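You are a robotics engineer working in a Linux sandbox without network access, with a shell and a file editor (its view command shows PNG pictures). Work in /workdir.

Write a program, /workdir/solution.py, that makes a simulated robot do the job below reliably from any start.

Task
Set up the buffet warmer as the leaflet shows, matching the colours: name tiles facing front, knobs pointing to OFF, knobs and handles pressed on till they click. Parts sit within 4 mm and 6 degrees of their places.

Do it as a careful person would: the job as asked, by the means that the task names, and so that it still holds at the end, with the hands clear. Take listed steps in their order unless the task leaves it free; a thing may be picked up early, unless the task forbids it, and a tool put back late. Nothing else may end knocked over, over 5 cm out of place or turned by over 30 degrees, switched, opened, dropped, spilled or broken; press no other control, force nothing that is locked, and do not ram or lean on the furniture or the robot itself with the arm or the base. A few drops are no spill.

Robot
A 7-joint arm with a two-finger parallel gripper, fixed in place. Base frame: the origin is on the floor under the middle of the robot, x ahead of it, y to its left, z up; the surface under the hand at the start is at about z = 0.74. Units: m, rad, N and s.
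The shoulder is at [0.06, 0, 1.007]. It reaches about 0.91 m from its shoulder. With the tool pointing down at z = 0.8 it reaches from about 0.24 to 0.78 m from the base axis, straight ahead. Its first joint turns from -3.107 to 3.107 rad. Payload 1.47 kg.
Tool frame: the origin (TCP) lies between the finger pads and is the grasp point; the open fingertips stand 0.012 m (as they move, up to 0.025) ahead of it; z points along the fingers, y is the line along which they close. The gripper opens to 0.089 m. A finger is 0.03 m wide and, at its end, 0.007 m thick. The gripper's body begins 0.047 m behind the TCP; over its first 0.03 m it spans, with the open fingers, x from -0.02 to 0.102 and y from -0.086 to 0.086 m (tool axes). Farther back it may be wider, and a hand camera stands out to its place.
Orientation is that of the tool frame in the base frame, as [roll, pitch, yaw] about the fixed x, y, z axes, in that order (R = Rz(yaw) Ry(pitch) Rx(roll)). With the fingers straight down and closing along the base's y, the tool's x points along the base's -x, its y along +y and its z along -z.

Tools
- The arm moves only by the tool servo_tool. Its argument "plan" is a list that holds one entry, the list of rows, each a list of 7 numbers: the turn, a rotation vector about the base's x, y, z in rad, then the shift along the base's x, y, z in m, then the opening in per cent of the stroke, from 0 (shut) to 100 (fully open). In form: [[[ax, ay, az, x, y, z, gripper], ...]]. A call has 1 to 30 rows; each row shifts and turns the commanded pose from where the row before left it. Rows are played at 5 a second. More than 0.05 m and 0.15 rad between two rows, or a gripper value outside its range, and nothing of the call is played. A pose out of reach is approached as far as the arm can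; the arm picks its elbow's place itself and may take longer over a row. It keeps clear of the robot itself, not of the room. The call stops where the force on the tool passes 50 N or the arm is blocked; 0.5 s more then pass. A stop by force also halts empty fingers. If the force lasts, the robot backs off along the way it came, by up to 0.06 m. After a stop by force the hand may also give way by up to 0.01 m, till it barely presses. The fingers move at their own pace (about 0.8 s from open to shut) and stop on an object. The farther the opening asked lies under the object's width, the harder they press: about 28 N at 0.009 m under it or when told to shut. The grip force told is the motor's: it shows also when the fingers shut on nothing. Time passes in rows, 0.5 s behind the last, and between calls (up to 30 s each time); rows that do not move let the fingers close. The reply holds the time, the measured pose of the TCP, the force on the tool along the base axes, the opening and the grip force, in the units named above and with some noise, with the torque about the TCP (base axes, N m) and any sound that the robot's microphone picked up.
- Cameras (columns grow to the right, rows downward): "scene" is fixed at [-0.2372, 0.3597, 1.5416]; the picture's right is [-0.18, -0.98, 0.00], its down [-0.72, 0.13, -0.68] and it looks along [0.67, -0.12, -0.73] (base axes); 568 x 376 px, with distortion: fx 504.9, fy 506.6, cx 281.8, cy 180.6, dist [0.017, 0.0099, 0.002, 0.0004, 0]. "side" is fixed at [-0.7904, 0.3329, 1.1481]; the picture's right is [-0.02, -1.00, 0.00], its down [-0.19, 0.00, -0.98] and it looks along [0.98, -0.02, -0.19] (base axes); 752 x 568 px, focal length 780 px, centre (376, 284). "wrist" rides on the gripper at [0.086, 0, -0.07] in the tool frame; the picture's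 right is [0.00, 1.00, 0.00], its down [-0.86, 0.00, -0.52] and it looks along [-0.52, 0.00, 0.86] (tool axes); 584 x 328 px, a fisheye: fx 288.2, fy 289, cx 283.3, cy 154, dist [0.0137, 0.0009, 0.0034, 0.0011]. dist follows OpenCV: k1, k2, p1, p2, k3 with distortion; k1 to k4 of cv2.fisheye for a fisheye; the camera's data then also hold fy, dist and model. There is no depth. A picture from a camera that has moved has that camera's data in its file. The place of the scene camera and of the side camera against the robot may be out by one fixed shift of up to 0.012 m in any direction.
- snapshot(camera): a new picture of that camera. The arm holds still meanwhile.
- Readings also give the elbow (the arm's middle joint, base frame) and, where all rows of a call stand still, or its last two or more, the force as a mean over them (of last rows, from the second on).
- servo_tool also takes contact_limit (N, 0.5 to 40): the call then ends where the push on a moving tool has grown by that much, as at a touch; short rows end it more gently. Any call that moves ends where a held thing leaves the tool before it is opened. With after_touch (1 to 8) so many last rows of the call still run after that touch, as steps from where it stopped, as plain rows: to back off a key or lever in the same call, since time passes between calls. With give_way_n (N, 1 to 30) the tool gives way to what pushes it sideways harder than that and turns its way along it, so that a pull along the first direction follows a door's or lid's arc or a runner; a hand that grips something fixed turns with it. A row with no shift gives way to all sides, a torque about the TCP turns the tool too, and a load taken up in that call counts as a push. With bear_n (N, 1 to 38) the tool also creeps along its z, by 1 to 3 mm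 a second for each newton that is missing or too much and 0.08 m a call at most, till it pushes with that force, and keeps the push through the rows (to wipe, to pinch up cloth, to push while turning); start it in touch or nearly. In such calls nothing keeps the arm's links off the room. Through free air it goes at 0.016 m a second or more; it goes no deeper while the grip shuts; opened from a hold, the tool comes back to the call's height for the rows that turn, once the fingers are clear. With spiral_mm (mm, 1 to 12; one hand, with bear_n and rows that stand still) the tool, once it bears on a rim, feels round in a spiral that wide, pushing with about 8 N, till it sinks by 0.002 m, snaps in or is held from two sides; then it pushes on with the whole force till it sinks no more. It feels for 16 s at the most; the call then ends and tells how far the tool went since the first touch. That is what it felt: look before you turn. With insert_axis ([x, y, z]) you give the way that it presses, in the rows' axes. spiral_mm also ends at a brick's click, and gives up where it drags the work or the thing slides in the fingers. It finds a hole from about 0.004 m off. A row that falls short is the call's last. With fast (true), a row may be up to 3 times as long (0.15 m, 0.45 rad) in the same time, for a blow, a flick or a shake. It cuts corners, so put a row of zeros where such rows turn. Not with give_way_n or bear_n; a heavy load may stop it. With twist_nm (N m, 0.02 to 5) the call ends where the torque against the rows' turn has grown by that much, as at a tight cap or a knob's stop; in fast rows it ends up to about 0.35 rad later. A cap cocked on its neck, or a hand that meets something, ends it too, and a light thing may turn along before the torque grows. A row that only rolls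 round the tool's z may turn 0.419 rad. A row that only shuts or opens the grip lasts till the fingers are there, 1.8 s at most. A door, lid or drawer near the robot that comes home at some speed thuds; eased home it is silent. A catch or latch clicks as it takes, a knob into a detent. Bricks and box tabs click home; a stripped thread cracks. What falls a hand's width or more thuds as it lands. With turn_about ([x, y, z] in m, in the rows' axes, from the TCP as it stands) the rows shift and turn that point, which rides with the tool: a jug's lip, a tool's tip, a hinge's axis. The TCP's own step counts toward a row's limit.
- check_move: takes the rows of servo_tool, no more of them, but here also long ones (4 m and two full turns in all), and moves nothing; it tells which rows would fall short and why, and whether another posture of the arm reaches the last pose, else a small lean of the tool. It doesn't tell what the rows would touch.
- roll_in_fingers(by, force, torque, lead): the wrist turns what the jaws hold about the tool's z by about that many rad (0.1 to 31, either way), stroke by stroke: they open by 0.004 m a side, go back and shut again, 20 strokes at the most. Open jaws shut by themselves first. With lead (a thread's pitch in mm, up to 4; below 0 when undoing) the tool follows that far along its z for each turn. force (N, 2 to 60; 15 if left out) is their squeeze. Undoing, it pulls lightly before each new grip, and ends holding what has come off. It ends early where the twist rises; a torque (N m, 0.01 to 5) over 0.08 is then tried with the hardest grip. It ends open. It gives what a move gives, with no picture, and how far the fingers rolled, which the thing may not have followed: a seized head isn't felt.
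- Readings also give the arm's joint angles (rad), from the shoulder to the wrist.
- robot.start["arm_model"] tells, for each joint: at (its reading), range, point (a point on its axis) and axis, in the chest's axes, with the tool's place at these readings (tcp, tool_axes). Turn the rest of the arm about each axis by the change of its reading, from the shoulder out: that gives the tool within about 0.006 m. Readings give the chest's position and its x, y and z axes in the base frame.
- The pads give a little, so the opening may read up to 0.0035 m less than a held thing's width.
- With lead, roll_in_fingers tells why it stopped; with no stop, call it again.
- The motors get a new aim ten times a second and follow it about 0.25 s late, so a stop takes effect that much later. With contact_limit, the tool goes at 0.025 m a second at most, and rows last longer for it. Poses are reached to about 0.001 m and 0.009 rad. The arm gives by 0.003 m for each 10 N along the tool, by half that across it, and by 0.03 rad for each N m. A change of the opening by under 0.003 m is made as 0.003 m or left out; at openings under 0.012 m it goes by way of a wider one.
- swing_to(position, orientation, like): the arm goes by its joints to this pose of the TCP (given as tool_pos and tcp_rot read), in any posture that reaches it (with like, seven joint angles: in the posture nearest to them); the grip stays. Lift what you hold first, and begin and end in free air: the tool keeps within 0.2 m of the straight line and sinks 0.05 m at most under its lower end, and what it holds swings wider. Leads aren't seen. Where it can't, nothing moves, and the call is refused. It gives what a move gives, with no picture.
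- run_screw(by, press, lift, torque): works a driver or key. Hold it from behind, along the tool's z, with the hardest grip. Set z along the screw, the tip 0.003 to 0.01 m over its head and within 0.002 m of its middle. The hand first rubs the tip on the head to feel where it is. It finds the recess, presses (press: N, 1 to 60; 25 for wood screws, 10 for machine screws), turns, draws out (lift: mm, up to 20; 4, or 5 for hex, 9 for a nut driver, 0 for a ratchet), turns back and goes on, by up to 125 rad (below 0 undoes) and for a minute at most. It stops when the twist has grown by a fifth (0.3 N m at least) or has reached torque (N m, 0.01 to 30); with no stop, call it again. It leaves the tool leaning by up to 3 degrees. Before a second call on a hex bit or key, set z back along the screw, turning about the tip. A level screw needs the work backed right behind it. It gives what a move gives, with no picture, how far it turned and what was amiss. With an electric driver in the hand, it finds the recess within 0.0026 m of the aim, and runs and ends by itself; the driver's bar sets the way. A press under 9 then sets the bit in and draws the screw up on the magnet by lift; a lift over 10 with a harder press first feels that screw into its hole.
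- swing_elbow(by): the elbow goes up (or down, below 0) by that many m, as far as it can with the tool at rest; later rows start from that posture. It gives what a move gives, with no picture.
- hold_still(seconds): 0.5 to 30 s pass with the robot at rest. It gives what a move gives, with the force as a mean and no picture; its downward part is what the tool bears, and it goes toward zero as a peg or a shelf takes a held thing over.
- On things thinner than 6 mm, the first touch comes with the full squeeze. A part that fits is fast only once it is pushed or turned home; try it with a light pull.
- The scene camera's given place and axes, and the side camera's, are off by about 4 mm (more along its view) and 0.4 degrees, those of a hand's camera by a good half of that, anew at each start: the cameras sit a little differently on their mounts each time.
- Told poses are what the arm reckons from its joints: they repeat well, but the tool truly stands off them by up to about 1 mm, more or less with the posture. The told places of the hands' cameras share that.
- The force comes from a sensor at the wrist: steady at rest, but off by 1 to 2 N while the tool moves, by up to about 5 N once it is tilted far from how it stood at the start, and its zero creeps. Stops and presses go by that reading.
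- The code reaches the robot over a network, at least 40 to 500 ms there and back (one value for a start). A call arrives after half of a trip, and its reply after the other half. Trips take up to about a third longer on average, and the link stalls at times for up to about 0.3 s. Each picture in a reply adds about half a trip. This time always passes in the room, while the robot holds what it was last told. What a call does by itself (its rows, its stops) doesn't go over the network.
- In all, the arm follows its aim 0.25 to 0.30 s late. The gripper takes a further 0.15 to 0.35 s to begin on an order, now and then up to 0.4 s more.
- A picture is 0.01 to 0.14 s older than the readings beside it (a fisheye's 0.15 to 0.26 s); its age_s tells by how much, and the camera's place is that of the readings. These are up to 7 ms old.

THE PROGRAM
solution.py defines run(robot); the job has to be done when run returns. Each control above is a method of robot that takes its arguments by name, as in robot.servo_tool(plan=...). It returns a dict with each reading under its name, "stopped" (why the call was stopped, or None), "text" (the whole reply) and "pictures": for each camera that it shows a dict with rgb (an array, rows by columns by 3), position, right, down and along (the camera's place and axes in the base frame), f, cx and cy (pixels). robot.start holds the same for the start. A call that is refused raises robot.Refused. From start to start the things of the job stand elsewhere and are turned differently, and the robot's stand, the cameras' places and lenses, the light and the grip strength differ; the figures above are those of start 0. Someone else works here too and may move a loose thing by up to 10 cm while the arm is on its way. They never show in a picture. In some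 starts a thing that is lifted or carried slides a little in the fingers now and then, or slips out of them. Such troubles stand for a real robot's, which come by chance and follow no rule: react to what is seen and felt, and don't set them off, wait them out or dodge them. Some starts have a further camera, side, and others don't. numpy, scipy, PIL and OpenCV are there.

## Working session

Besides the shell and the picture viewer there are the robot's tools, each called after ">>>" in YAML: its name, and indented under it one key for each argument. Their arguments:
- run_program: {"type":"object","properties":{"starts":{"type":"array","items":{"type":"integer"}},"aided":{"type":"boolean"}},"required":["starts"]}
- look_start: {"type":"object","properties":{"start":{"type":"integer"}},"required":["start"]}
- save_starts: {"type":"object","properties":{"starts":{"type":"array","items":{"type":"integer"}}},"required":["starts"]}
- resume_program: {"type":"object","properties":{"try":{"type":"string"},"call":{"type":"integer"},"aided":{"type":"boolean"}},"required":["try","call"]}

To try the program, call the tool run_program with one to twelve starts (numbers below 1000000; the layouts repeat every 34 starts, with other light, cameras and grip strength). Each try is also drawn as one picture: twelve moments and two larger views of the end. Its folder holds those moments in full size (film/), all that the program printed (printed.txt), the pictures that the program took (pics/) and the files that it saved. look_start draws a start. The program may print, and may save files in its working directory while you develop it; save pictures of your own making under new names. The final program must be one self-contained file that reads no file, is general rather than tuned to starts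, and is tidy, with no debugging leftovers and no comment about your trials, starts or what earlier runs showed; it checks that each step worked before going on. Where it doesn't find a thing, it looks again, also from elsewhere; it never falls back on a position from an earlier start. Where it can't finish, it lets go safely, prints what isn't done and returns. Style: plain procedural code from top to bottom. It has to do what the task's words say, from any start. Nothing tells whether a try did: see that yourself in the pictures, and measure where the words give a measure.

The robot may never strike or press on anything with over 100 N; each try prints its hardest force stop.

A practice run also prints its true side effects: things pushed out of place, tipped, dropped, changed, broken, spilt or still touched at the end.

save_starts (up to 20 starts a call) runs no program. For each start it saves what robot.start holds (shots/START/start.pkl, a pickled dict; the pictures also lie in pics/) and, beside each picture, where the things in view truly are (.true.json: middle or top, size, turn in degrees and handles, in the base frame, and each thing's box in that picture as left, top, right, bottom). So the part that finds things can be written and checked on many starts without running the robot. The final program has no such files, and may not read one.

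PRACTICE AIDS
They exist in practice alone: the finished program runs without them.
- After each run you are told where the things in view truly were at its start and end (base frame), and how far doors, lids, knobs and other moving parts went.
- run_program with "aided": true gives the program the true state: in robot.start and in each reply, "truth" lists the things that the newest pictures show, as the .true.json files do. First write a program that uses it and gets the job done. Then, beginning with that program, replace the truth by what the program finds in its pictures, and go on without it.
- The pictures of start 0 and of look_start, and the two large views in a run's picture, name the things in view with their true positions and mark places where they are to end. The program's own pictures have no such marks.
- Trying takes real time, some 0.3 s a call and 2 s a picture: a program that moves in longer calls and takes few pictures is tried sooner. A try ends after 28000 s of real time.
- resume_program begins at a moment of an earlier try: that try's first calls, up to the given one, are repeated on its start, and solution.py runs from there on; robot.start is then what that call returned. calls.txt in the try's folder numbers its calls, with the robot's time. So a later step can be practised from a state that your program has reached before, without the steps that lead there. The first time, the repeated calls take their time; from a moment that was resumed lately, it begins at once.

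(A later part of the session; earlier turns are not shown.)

>>> run_program:
  starts: [162,145,138]
  aided: true

```text
start 162: the program crashed; ended at 942 s after 431 calls; force stops 0; side effects: none; picture: runs/035_start162/film.png
truly, at the start (base frame, m): buffet warmer middle [0.599, 0.469, 0.783], turned -42.0 degrees; yellow crock middle [0.266, 0.621, 0.778], turned -126.0 degrees; crock lid middle [0.658, 0.066, 0.763], turned 45.0 degrees; yellow name tile middle [0.381, 0.326, 0.774], turned -38.0 degrees; yellow buffet spoon middle [0.537, 0.173, 0.816], turned -48.0 degrees; red crock middle [0.376, 0.705, 0.778], turned 134.0 degrees; crock lid middle [0.847, -0.007, 0.763], turned -152.0 degrees; red name tile middle [0.263, 0.419, 0.774], turned -38.0 degrees; red buffet spoon middle [0.497, 0.217, 0.816], turned -48.0 degrees; green crock middle [0.182, 0.519, 0.778], turned 121.0 degrees; crock lid middle [0.77, 0.121, 0.763], turned 47.0 degrees; green name tile middle [0.322, 0.373, 0.774], turned -38.0 degrees; green buffet spoon middle [0.457, 0.262, 0.816], turned -48.0 degrees; white heat knob middle [0.312, 0.519, 0.75], turned -39.0 degrees; white heat knob middle [0.374, 0.47, 0.75], turned -114.0 degrees; white heat knob middle [0.429, 0.378, 0.75], turned 42.0 degrees
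truly, at the end (base frame, m): buffet warmer middle [0.599, 0.469, 0.783], turned -42.0 degrees; yellow crock middle [0.523, 0.568, 0.803], turned -110.0 degrees; crock lid middle [0.658, 0.066, 0.763], turned 45.0 degrees; yellow name tile middle [0.381, 0.326, 0.774], turned -38.0 degrees; yellow buffet spoon middle [0.537, 0.173, 0.816], turned -48.0 degrees; red crock middle [0.613, 0.487, 0.803], turned 123.0 degrees; crock lid middle [0.847, -0.007, 0.763], turned -152.0 degrees; red name tile middle [0.263, 0.419, 0.774], turned -38.0 degrees; red buffet spoon middle [0.497, 0.217, 0.816], turned -48.0 degrees; green crock middle [0.182, 0.519, 0.778], turned 121.0 degrees; crock lid middle [0.524, 0.566, 0.859], turned 90.0 degrees; green name tile middle [0.322, 0.373, 0.774], turned -38.0 degrees; green buffet spoon middle [0.757, 0.459, 0.844], turned -42.0 degrees; white heat knob middle [0.312, 0.519, 0.75], turned -39.0 degrees; white heat knob middle [0.374, 0.47, 0.75], turned -114.0 degrees; white heat knob middle [0.429, 0.378, 0.75], turned 42.0 degrees
a lid: it does not sit right
a lid: it does not sit right
a lid: it does not sit right
a lid: it does not sit right
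a lid: it does not sit right
a lid: it does not sit right
a lid: it does not sit right
Traceback (most recent call last):
  File "solution.py", line 1995, in run
    do_step(*jobs[8])
    ~~~~~~~^^^^^^^^^^
  File "solution.py", line 1789, in do_step
    raise Failed(f"{name(kind, colour)} cannot be put in its place")
<run_path>.Failed: a lid cannot be put in its place

start 145: the program ran to its end; ended at 617 s after 275 calls; force stops 0; side effects: none; picture: runs/035_start145/film.png
truly, at the start (base frame, m): buffet warmer middle [0.636, 0.318, 0.783], turned -45.0 degrees; yellow crock middle [0.347, 0.463, 0.778], turned 118.0 degrees; crock lid middle [0.648, -0.068, 0.763], turned 41.0 degrees; yellow name tile middle [0.428, 0.151, 0.774], turned -47.0 degrees; yellow buffet spoon middle [0.58, 0.019, 0.816], turned -46.0 degrees; red crock middle [0.456, 0.568, 0.778], turned -45.0 degrees; crock lid middle [0.725, -0.205, 0.763], turned 25.0 degrees; red name tile middle [0.326, 0.26, 0.774], turned -47.0 degrees; red buffet spoon middle [0.539, 0.062, 0.816], turned -46.0 degrees; green crock middle [0.247, 0.331, 0.778], turned -46.0 degrees; crock lid middle [0.785, -0.036, 0.763], turned 45.0 degrees; green name tile middle [0.377, 0.206, 0.774], turned -47.0 degrees; green buffet spoon middle [0.498, 0.106, 0.816], turned -46.0 degrees; white heat knob middle [0.373, 0.309, 0.75], turned 97.0 degrees; white heat knob middle [0.436, 0.29, 0.75], turned -105.0 degrees; white heat knob middle [0.459, 0.214, 0.75], turned 27.0 degrees
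truly, at the end (base frame, m): buffet warmer middle [0.636, 0.318, 0.783], turned -45.0 degrees; yellow crock middle [0.564, 0.422, 0.803], turned 103.0 degrees; crock lid middle [0.653, 0.334, 0.859], turned 60.0 degrees; yellow name tile middle [0.428, 0.151, 0.774], turned -47.0 degrees; yellow buffet spoon middle [0.58, 0.019, 0.816], turned -46.0 degrees; red crock middle [0.652, 0.334, 0.803], turned -75.0 degrees; crock lid middle [0.565, 0.421, 0.859], turned 86.0 degrees; red name tile middle [0.326, 0.26, 0.774], turned -47.0 degrees; red buffet spoon middle [0.539, 0.062, 0.816], turned -46.0 degrees; green crock middle [0.247, 0.331, 0.778], turned -46.0 degrees; crock lid middle [0.785, -0.036, 0.763], turned 45.0 degrees; green name tile middle [0.377, 0.206, 0.774], turned -47.0 degrees; green buffet spoon middle [0.498, 0.106, 0.816], turned -46.0 degrees; white heat knob middle [0.373, 0.309, 0.75], turned 97.0 degrees; white heat knob middle [0.436, 0.29, 0.75], turned -105.0 degrees; white heat knob middle [0.459, 0.214, 0.75], turned 27.0 degrees
a lid: it is not where it was
a lid: it does not sit right

start 138: the program ran to its end; ended at 555 s after 272 calls; force stops 0; side effects: none; picture: runs/035_start138/film.png
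truly, at the start (base frame, m): buffet warmer middle [0.521, 0.324, 0.783], turned 136.0 degrees; yellow crock middle [0.218, 0.491, 0.778], turned 47.0 degrees; crock lid middle [0.546, -0.039, 0.763], turned 41.0 degrees; yellow name tile middle [0.321, 0.168, 0.774], turned -48.0 degrees; yellow buffet spoon middle [0.483, 0.024, 0.816], turned -42.0 degrees; red crock middle [0.334, 0.6, 0.778], turned 3.0 degrees; crock lid middle [0.745, -0.124, 0.763], turned 49.0 degrees; red name tile middle [0.219, 0.279, 0.774], turned -48.0 degrees; red buffet spoon middle [0.439, 0.064, 0.816], turned -42.0 degrees; green crock middle [0.142, 0.371, 0.778], turned -38.0 degrees; crock lid middle [0.679, 0.0, 0.763], turned 45.0 degrees; green name tile middle [0.27, 0.224, 0.774], turned -48.0 degrees; green buffet spoon middle [0.394, 0.104, 0.816], turned -42.0 degrees; white heat knob middle [0.269, 0.348, 0.75], turned -3.0 degrees; white heat knob middle [0.299, 0.288, 0.75], turned -112.0 degrees; white heat knob middle [0.371, 0.246, 0.75], turned -66.0 degrees
truly, at the end (base frame, m): buffet warmer middle [0.521, 0.324, 0.783], turned 136.0 degrees; yellow crock middle [0.597, 0.22, 0.803], turned 5.0 degrees; crock lid middle [0.546, -0.039, 0.763], turned 41.0 degrees; yellow name tile middle [0.321, 0.168, 0.774], turned -48.0 degrees; yellow buffet spoon middle [0.483, 0.024, 0.816], turned -42.0 degrees; red crock middle [0.505, 0.307, 0.803], turned -26.0 degrees; crock lid middle [0.506, 0.307, 0.859], turned 92.0 degrees; red name tile middle [0.219, 0.279, 0.774], turned -48.0 degrees; red buffet spoon middle [0.439, 0.064, 0.816], turned -42.0 degrees; green crock middle [0.142, 0.371, 0.778], turned -38.0 degrees; crock lid middle [0.597, 0.221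, 0.859], turned 61.0 degrees; green name tile middle [0.27, 0.224, 0.774], turned -48.0 degrees; green buffet spoon middle [0.394, 0.104, 0.816], turned -42.0 degrees; white heat knob middle [0.269, 0.348, 0.75], turned -3.0 degrees; white heat knob middle [0.299, 0.288, 0.75], turned -112.0 degrees; white heat knob middle [0.371, 0.246, 0.75], turned -66.0 degrees
a lid: it does not sit right
```

```bash
cd /workdir; for r in 162 145 138; do echo "=== $r"; grep -v -E "shows|fit warmer|NEWPOS|play \{\}|slid|bear_n|fit crock|TRUE in hand" runs/035_start$r/log.txt | cut -c1-135 | head -64; done
```

```text
=== 162
t59 known 20 mount [ 0.2  1.8 -1. ] r[-0.1 -0.1  0.1]
1 spoon grips
    v11 fit spoon 0.80 d [ 0.4 -0.1  0. ] t [0. 0. 2.] [  31. -272.   12.] r[ 0.   0.  -7.1]
t86 TAKE spoon green cost 6.4 w34 grip z [-0.   0.8 -0.6] x [-0.   0.6  0.8] at [  31. -272.   12.] r[ 0.   0.  -7.1] [ 0.3 -0.2 -0.   
    v12 fit spoon 0.85 d [0.1 0.  0. ] t [0.  0.  0.4] [  31.2 -271.9   12. ] r[ 0.   0.  -6.7]
    swing refused [ 0.5 -0.2 -0.2  2.6 -1.5 -0.3  1.2] [ 0.4  0.3 -0.   1.9 -0.6 -0.   0.2] [ 668.   333.4 1043.5] it found no way ther
    t115 play {'contact_limit': 12} asked [39.6 10.8 15.7] went [39.2 10.9 16. ] F [ 0.3  0.3 -1. ] gap 33.5 |  
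    t118 play {'contact_limit': 12} asked [37.9 10.2 14.4] went [37.8 11.  13.7] F [ 0.1  0.2 -0.2] gap 33.5 |  
    t120 play {'contact_limit': 12} asked [34.2  9.6 13.2] went [34.1  9.  13.5] F [-0.4  0.1 -0.7] gap 33.5 |  
    t123 play {'contact_limit': 12} asked [31.1 11.3  9.4] went [30.9 11.7  8.9] F [ 0.   0.1 -0.9] gap 33.5 |  
    t126 play {'contact_limit': 12} asked [27.9 10.7  7.2] went [27.8 10.3  7.9] F [-0.1  0.  -1.2] gap 33.5 |  
    t128 play {'contact_limit': 12} asked [24.5 11.8  2.6] went [24.7 11.6  2.6] F [ 0.1  0.2 -1. ] gap 33.5 |  
    t129 play {'contact_limit': 12} asked [21.1 12.2  0.1] went [21.1 12.  -0.3] F [-0.1  0.1 -0.9] gap 33.5 |  
    t131 play {'contact_limit': 12} asked [18.2 13.  -2.8] went [18.6 13.  -2.8] F [-0.2  0.1 -0.8] gap 33.5 |  
    t133 play {'contact_limit': 12} asked [14.8 13.6 -6.1] went [14.2 13.6 -6. ] F [-0.1  0.  -0.4] gap 33.5 |  
    t135 play {'contact_limit': 12} asked [12.8 14.7 -8.8] went [13.  15.7 -8.4] F [ 0.  -0.2 -0.7] gap 33.5 |  
    t137 play {'contact_limit': 12} asked [  9.2  14.7 -10.9] went [  9.3  14.6 -10.9] F [-0.4  0.  -1. ] gap 33.5 |  
    t138 play {'contact_limit': 12} asked [  6.8  17.  -11.6] went [  6.7  17.1 -11.4] F [ 0.1 -0.2 -0.6] gap 33.5 |  
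    t141 play {'contact_limit': 12} asked [  4.6  17.7 -12.2] went [  4.1  17.1 -13.8] F [ 0.   0.4 -0.7] gap 33.5 |  
    t143 play {'contact_limit': 12} asked [ 3.1 19.3 -9.8] went [ 3.4 19.5 -9. ] F [-0.1  0.5 -0.8] gap 33.5 |  
    v13 fit spoon 0.44 d [-0.7 -0.  -0.9] t [-0.  -0.6  0. ] in hand
      above -0.1 at [125.6  74. ] 0.1 F [-0.3  0.   0.7] off [ 0.2 -0.3] gap 33.5
    v14 SITS spoon green True 0.92 [ 0.1  0.5 -0.4] [-0.1  0.3  0.2]
      TRUE placed-est [-0.1  0.9  0. ] yaw -0.5 tilt 0
t183 TAKE crock yellow cost 1.2 w7 grip z [-0.1  0.  -1. ] x [-0. -1. -0.] at [-350.2 -129.1    0. ] r[ 0.   0.  -3.5] [ 1.4  0.7 -0.  
      above 1.4 at [-125.2    0.3] -135.2 F [-0.2 -0.2 -1.7] off [-0.   0.3] gap 7.6
    v18 SITS crock yellow True 0.57 [1.7 1.  0.8] [-0.2  0.7 -0. ]
      TRUE placed-est [ 2.6  1.3 -0. ] yaw -68.5 tilt 0
t246 TAKE crock red cost 1.3 w7 grip z [-0.1  0.3 -1. ] x [0.  1.  0.3] at [-322.9    6.3   -0. ] r[ 0.   0.  -3.5] [ 1.1  0.8 -0.   1.
      above 0.1 at [-0.8  0.3] -15.0 F [ 0.   0.3 -1.8] off [-0.8  0.1] gap 7.9
    v22 SITS crock red True 0.85 [-0.9  0.3  0. ] [-0.1 -0.7 -0. ]
      TRUE placed-est [-1.3  0.2 -0. ] yaw 164.5 tilt 0
    v23 fit lid 0.86 d [0.2 0.2 0. ] t [0. 0. 0.] [ 359.  -169.7   -0. ] r[ 0.   0.  -3.5]
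t313 TAKE lid None cost 0.0 w29 grip z [-0.   0.2 -1. ] x [-0.   1.   0.2] at [ 359.  -169.7   -0. ] r[ 0.   0.  -3.5] [ 0.2  0.8  0.  
    v24 fit lid 0.82 d [-0.  0.  0.] t [0. 0. 0.] [ 358.9 -169.7   -0. ] r[ 0.   0.  -3.5]
    v25 fit lid 0.56 d [-0.3  0.  -0.4] t [ 0.  -0.2 -0. ] in hand
      above -0.3 at [-120.8    1. ] -0.0 F [ 0.1 -0.1  0.4] off [-0.1  0.3] gap 29.5
    v30 FREE lid 227 0.52 [-120.7    1.4   94.8] r[-0.1 -0.  -0. ]; 227 0.52 [-120.7    1.4   94.8] r[-0.1 -0.  -0. ]
t386 v30 LOCATE lid None True [-120.7    1.5   94.8] r[   0.    -0.  -170.2] tilt 0
      TRUE located-est [-0.2 -0.4  0.7] yaw -67.3 tilt 0
    v26 SITS lid None False 0.47 [ 4.3  1.4 -0.8] [   0.    -0.  -170.2]
      TRUE placed-est [ 4.1  1.  -0. ] yaw 122.5 tilt 0
a lid: it does not sit right
    v33 fit lid 0.37 d [-0.1 -0.2  0. ] t [0. 0. 0.] [-121.1    1.7   94.8] r[   0.    -0.  -170.2]
t412 TAKE lid None cost 0.1 w29 grip z [-0.   0.2 -1. ] x [-0.   1.   0.2] at [-121.1    1.7   94.8] r[   0.    -0.  -170.2] [ 0.9  0.8
    v34 fit lid 0.42 d [-0.  0.  0.] t [0. 0. 0.] [-121.1    1.8   94.8] r[   0.    -0.  -170.2]
    v35 fit lid 0.56 d [ 0.3  0.  -0.1] t [-0. -0.  0.] in hand
      above -0.7 at [-120.7    1. ] -0.1 F [ 0.1 -0.1  0.3] off [-0.2 -0.1] gap 29.5
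    v40 FREE lid 222 0.51 [-120.9    1.1   94.9] r[-0.  0. -0.]; 222 0.51 [-121.     1.1   94.9] r[-0.  0. -0.]
t479 v40 LOCATE lid None True [-120.9    1.2   94.9] r[  0.    0.  146.3] tilt 0
      TRUE located-est [-0.2  0.1  0.6] yaw -18.8 tilt 0
    v36 SITS lid None False 0.45 [ 4.2  0.6 -0.6] [  0.    0.  146.3]
      TRUE placed-est [ 3.9  1.3 -0. ] yaw 127.5 tilt 0
a lid: it does not sit right
    v43 fit lid 0.38 d [ 0.3 -0.2  0. ] t [0. 0. 0.] [-120.6    1.    94.9] r[  0.    0.  146.3]
t500 TAKE lid None cost 0.1 w29 grip z [-0.   0.2 -1. ] x [-0.   1.   0.2] at [-120.6    1.    94.9] r[  0.    0.  146.3] [ 0.9  0.8 -0
    v44 fit lid 0.42 d [-0.   0.1  0. ] t [0. 0. 0.] [-120.6    1.1   94.9] r[  0.    0.  146.3]
    v45 fit lid 0.55 d [ 0.6 -0.  -0.5] t [ 0.  0. -0.] in hand
      above -0.6 at [-120.8    1.5] -0.2 F [ 0.1 -0.3  0.6] off [-0.1  0.7] gap 29.5
    v50 FREE lid 228 0.52 [-120.8    1.9   94.9] r[  -0.    -0.2 -150.2]; 227 0.51 [-120.8    1.9   94.8] r[-0.1  0.1 80. ]
t567 v50 LOCATE lid None True [-120.8    1.9   94.9] r[   0.    -0.  -176.7] tilt 0
      TRUE located-est [-0.1 -0.7  0.6] yaw -52.8 tilt 0
    v46 SITS lid None False 0.48 [ 4.4  1.6 -0.6] [   0.    -0.  -176.7]
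      TRUE placed-est [ 4.   1.2 -0. ] yaw 130.5 tilt 0
=== 145
t55 known 20 mount [ 0.8 -2.3 -1.3] r[-0.2  0.2 -0.2]
    v11 fit handle 0.49 d [ 0.4 -1.2  0. ] t [ 0.   0.  -0.3] [ 179.4 -208.     0. ] r[  0.    0.  178.7] [49.5 49.1 49.1 47.6 45.9 23.
t82 TAKE handle None cost 3.6 w23 grip z [ 0.3 -0.5 -0.8] x [1.  0.1 0.2] at [ 179.4 -208.     0. ] r[  0.    0.  178.7] [ 0.4  0.9 -0.
    v12 fit handle 0.39 d [-0.1  0.5  0. ] t [ 0.   0.  -0.3] [ 179.2 -207.5    0. ] r[  0.    0.  178.4] [39.2 39.1 39.2 38.6 39.1 19.
    v13 fit handle 0.34 d [-0.9 -0.4  0.3] t [-0.1  1.2 -0. ] [199.5  -0.7 113.2] r[ 0.8  1.2 89.7] [33.6 26.3 34.9 28.4 27.9]
      above 0.1 at [199.6   0.4] 90.2 F [-0.4 -0.7  0.9] off [-0.2  0.2] gap 23.1
t153 TAKE crock yellow cost 1.2 w7 grip z [-0.1 -0.  -1. ] x [-0.  1. -0.] at [-307.4 -122.4    0. ] r[ 0.   0.  -0.4] [0.9 0.3 0.  1.9
      above -1.0 at [-124.6   -0.4] -14.8 F [ 0.1  0.1 -2.2] off [ 0.2 -0.1] gap 7.6
    v17 SITS crock yellow True 0.53 [ 0.3 -0.1 -0.3] [ 0.2 -0.  -0. ]
      TRUE placed-est [0.8 1.1 0.1] yaw 147.6 tilt 0
t218 TAKE crock red cost 1.2 w7 grip z [-0.1  0.  -1. ] x [-0. -1. -0.] at [-303.5   28.9    0.1] r[ 0.   0.  -0.4] [ 1.   0.7 -0.   1.
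      above 1.8 at [-0.7  0.2] -164.8 F [ 0.3  0.4 -1.9] off [-0.5 -0.2] gap 7.6
    v21 SITS crock red True 0.72 [ 0.5 -0.4  0.6] [0.2 0.2 0. ]
      TRUE placed-est [0.2 0.3 0.1] yaw -30.4 tilt 0
    v22 fit lid 0.83 d [ 0.8 -0.9  0. ] t [0. 0. 0.] [ 430.9 -333.     0.1] r[ 0.   0.  -0.4]
t290 TAKE lid None cost 0.0 w29 grip z [-0.   0.2 -1. ] x [-0.   1.   0.2] at [ 430.9 -333.     0.1] r[ 0.   0.  -0.4] [-0.3  0.7  0.  
    v23 fit lid 0.77 d [-0.2  0.2  0. ] t [0. 0. 0.] [ 430.7 -332.9    0.1] r[ 0.   0.  -0.4]
    v24 fit lid 0.44 d [-1.1  0.  -0.5] t [ 0.  -0.3 -0. ] in hand
      above 6.2 at [-121.     0.6] -0.1 F [ 0.1 -0.   0. ] off [-0.1  0.4] gap 29.6
      above 6.0 at [-121.4   -2.4] 0.4 F [ 0.6  0.3 -0.1] off [-0.1  0.2] gap 29.6
      above 6.0 at [-119.    -1.7] -0.1 F [ 0.4  0.3 -0.1] off [-0.3 -0.4] gap 29.6
      above 5.9 at [-118.2    1.4] -0.0 F [ 0.6  0.1 -0.1] off [0.6 0.2] gap 29.6
      above 6.0 at [-120.7    3.4] -0.0 F [ 0.2 -0.2  0. ] off [0.2 0.9] gap 29.6
      above 0.1 at [-123.1    1. ] -0.1 F [0.2 0.1 0.1] off [-0.1  0. ] gap 29.6
    v25 SITS lid None True 0.48 [ 1.9  1.4 -0.5] [0.  0.3 0. ]
      TRUE placed-est [2.  1.1 0.1] yaw 130.6 tilt 0
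    v26 fit lid 0.01 d [ 0.5 -0.   0. ] t [0. 0. 0.] [ 280.  -288.6    0.1] r[ 0.   0.  -0.4]
a lid: it is not where it was
t394 v27 SEARCH lid None fallen False [ 280.  -288.6    0.1] r[ 0.   0.  -0.4]
    v30 fit lid 0.90 d [ 0.3 -0.4  0. ] t [0. 0. 0.] [ 371.9 -316.4    0.1] r[0.  0.  0.5]
t409 TAKE lid None cost 0.0 w29 grip z [ 0. -0. -1.] x [-0.  1. -0.] at [ 371.9 -316.4    0.1] r[0.  0.  0.5] [-0.2  0.7 -0.   1.3 -0. 
    v31 fit lid 0.84 d [-0.2  0.1  0. ] t [0. 0. 0.] [ 371.7 -316.3    0.1] r[0.  0.  0.5]
    v32 fit lid 0.33 d [ 0.   0.  -0.2] t [-0.  -0.1  0. ] in hand
      above 5.9 at [-0.   4.8] -44.9 F [0.1 0.2 0.2] off [-0.2  1.1] gap 29.6
    v37 FREE lid 305 0.63 [-0.3  6.2 98.9] r[  3.9   2.1 -45.1]; 305 0.63 [-0.3  6.2 98.9] r[  3.9   2.1 -45. ]
t492 v37 LOCATE lid None True [-0.3  6.2 98.9] r[4.3 0.2 5.7] tilt 4
      TRUE located-est [ 0.2  0.2 -0.2] yaw 89.0 tilt 4
    v33 SITS lid None False 0.27 [-0.1  5.4  2.3] [ 4.2 -1.5 50.7]
      TRUE placed-est [0.1 4.6 3.1] yaw 94.6 tilt 4
a lid: it does not sit right
    v40 fit lid 0.57 d [ 0.1 -0.4  0. ] t [0. 0. 0.] [-0.1  5.8 98.9] r[4.3 0.2 5.7]
t512 TAKE lid None cost 0.0 w29 grip z [-0.   0.2 -1. ] x [-0.   1.   0.2] at [-0.1  5.8 98.9] r[4.3 0.2 5.7] [ 0.5  0.5 -0.   1.5  0. 
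    v41 fit lid 0.49 d [-0.1  0.   0. ] t [0. 0. 0.] [-0.3  5.8 98.9] r[4.3 0.2 5.7]
    v42 fit lid 0.58 d [-1.  -0.  -0.1] t [ 0.  -0.2 -0. ] in hand
      above -0.3 at [ 0.4 -0. ] -14.7 F [ 0.3 -0.1  0.1] off [-0.   0.1] gap 29.6
    v47 FREE lid 240 0.53 [ 1.   1.  95.9] r[ -0.3  -0.1 -15. ]; 239 0.53 [ 1.   1.  95.9] r[ -0.3  -0.1 -15. ]
t582 v47 LOCATE lid None True [ 1.   1.1 95.9] r[   0.    -0.  -166.9] tilt 0
      TRUE located-est [-0.1  0.  -0.3] yaw -88.5 tilt 0
    v43 SITS lid None True 0.45 [1.2 1.2 0.4] [  -0.    -0.  -151.8]
      TRUE placed-est [0.9 1.1 0.1] yaw 104.6 tilt 0
    v51 SITS lid None True 0.47 [2.1 1.3 0.3] [-0.7 -0.1  0. ]
    v51 SITS lid None True 0.54 [ 1.   0.7 -0.2] [-1.   0.2  0. ]
=== 138
t56 known 20 mount [ 1.4 -0.8  0.6] r[-0.2  0.1 -0.1]
    v11 fit handle 0.37 d [-0.2 -0.2  0. ] t [0.  0.  0.5] [-27.4 142.4   0. ] r[  0.    0.  -11.6] [36.9 36.7 36.8 23.9 24.5 24.3 23.2
t83 TAKE handle None cost 8.2 w23 grip z [-0.5 -0.4 -0.8] x [ 0.9 -0.3 -0.4] at [-27.4 142.4   0. ] r[  0.    0.  -11.6] [ 0.7 -0.2  0.
    v12 fit handle 0.38 d [0.1 0.1 0. ] t [0.  0.  0.3] [-27.4 142.5   0. ] r[  0.    0.  -11.3] [37.6 37.6 37.8 26.7 35.4 23.9 23.5]
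    v13 fit handle 0.39 d [-0.2  0.1  0.1] t [-0.1  0.2 -0. ] [200.7   0.1 112.2] r[ 0.2  0.3 90. ] [38.6 34.3 33.1 27.4 26.4]
      above 10.2 at [200.2   0.6] 89.9 F [-0.3  0.2  0.2] off [0.2 0.5] gap 23.2
      above 10.2 at [203.6  -0.5] 90.0 F [-0.3  0.1  0.4] off [ 0.1 -0.7] gap 23.2
      above 0.3 at [199.5  -1.5] 90.0 F [-0.1 -0.1  0.3] off [-0.5 -0.2] gap 23.2
t164 TAKE crock yellow cost 1.2 w7 grip z [-0.1 -0.  -1. ] x [-0.  1. -0.] at [334.3  65.1  -0. ] r[  0.    0.  178.7] [1.1 0.2 0.  2. 
      above 0.0 at [-126.1   -0.4] 150.1 F [ 0.   0.3 -1.2] off [-0.8 -0.1] gap 7.2
    v17 SITS crock yellow True 0.60 [-1.2  0.1 -0. ] [-0.2 -0.3  0. ]
      TRUE placed-est [-1.3 -0.8 -0. ] yaw -131.3 tilt 0
t231 TAKE crock red cost 1.2 w7 grip z [-0.1  0.  -1. ] x [-0. -1. -0.] at [325.8 -93.2  -0. ] r[  0.    0.  178.7] [ 1.3  0.7 -0.   1.
      above 1.5 at [ 0.5 -0.7] 0.1 F [-0.9 -0.4 -2.6] off [ 0.4 -0. ] gap 7.6
    v21 SITS crock red True 0.70 [-0.3  0.3  0.3] [-0.  -0.3 -0. ]
      TRUE placed-est [ 0.3  0.1 -0. ] yaw -162.3 tilt 0
    v22 fit lid 0.89 d [-0.3 -0.5  0. ] t [0. 0. 0.] [-337.8  102.1   -0. ] r[  0.    0.  178.7]
t298 TAKE lid None cost 0.0 w29 grip z [ 0. -0. -1.] x [-0.  1. -0.] at [-337.8  102.1   -0. ] r[  0.    0.  178.7] [-0.   0.6  0.   1.
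    v23 fit lid 0.81 d [-0.2  0.2  0. ] t [0. 0. 0.] [-337.9  102.3   -0. ] r[  0.    0.  178.7]
    v24 fit lid 0.52 d [-0.   0.  -0.1] t [ 0.  -0.1  0. ] in hand
      above 6.1 at [-122.1   -0.3] 149.7 F [-0.3 -0.4  0.6] off [ 0.3 -0.4] gap 29.1
      above 5.7 at [-121.2    1.7] 149.7 F [-0.5 -0.2  0.5] off [-0.3 -0.6] gap 29.1
      above 5.1 at [-123.2    1. ] 150.2 F [-0.6 -0.1  0.3] off [ 0.1 -0.8] gap 29.1
      above 0.7 at [-125.1   -0.8] 149.9 F [0.1 0.1 0.4] off [-0.4 -0.7] gap 29.1
    v25 SITS lid None True 0.49 [-0.3 -0.7 -0.2] [-0.1 -0.1  0. ]
      TRUE placed-est [-0.6 -1.3 -0. ] yaw -75.3 tilt 0
    v26 fit lid 0.90 d [-0.5 -0.4  0. ] t [0. 0. 0.] [-471.8  146.1   -0. ] r[  0.    0.  178.7]
t376 TAKE lid None cost 0.0 w29 grip z [ 0. -0. -1.] x [-0.  1. -0.] at [-471.8  146.1   -0. ] r[  0.    0.  178.7] [-0.2  1.  -0.   0.
    v27 fit lid 0.87 d [-0.1 -0.1  0. ] t [0. 0. 0.] [-471.9  146.    -0. ] r[  0.    0.  178.7]
    v28 fit lid 0.57 d [-0.2  0.  -0.1] t [ 0. -0.  0.] in hand
      above 5.2 at [-0.1  3.1] 165.0 F [-0.4 -0.8  0.1] off [-0.3 -0.7] gap 29.6
    v33 FREE lid 275 0.59 [ 0.4  4.7 98.3] r[ -2.   -6.1 164.9]; 275 0.59 [ 0.4  4.7 98.2] r[ -2.   -6.1 164.9]
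t445 v33 LOCATE lid None True [ 0.4  4.7 98.3] r[  4.4  -1.  -25.5] tilt 4
      TRUE located-est [ 0.6 -0.1  0.3] yaw -14.8 tilt 4
    v29 SITS lid None False 0.51 [-0.4  4.   1.6] [ -2.3  -6.2 169.4]
      TRUE placed-est [0.3 3.  3. ] yaw -40.3 tilt 4
a lid: it does not sit right
    v36 fit lid 0.46 d [0.1 0.3 0. ] t [-0.  0.  0.] [ 0.6  5.  98.3] r[  4.4  -1.  -25.5]
t464 TAKE lid None cost 0.0 w29 grip z [ 0. -0. -1.] x [-0.  1. -0.] at [ 0.6  5.  98.3] r[  4.4  -1.  -25.5] [ 0.6  0.3  0.   1.7  0. 
    v37 fit lid 0.54 d [ 0.  -0.1  0. ] t [-0.  0.  0.] [ 0.6  4.9 98.3] r[  4.4  -1.  -25.5]
    v38 fit lid 0.47 d [ 0.1  0.  -0.2] t [ 0. -0. -0.] in hand
      above -0.8 at [-0.8  0.4] 165.1 F [-0.4 -0.5  0.6] off [-0.6  0.3] gap 29.6
    v43 FREE lid 258 0.57 [-1.2 -0.3 95. ] r[  0.1  -0.2 -19.9]; 256 0.56 [-1.2 -0.3 95.1] r[   0.4   -0.  -140.4]
t529 v43 LOCATE lid None True [-1.3 -0.3 95. ] r[  0.  -0. -76.] tilt 0
      TRUE located-est [ 0.8 -0.2  0.5] yaw 31.7 tilt 0
    v39 SITS lid None True 0.57 [-1.2 -0.3 -0.5] [ -0.  -0. 119.]
      TRUE placed-est [-0.4 -0.5 -0. ] yaw -44.3 tilt 0
    v47 SITS lid None True 0.49 [-0.3 -0.7 -0.5] [ 0.2  0.1 -0. ]
    v47 SITS lid None True 0.57 [-0.8 -0.  -0.1] [0.1 0.1 0. ]
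```

```bash
cd /workdir && ./mk && rm -rf /tmp/src_036 && cp -r src /tmp/src_036 && cp solution.py /tmp/solution_036.py && awk 'length>125{print FILENAME": "FNR": "length}' solution.py; python -m pyflakes solution.py 2>&1 | head; grep -n -E "open\(|pickle|truth|import " solution.py; wc -l solution.py
```

```text
python3.13: No module named pyflakes
8:from contextlib import suppress
9:from functools import lru_cache
10:from itertools import islice, product
11:from types import SimpleNamespace
13:import cv2
14:import numpy as np
15:from scipy.ndimage import maximum_filter
16:from scipy.spatial.transform import Rotation
1832 solution.py
```

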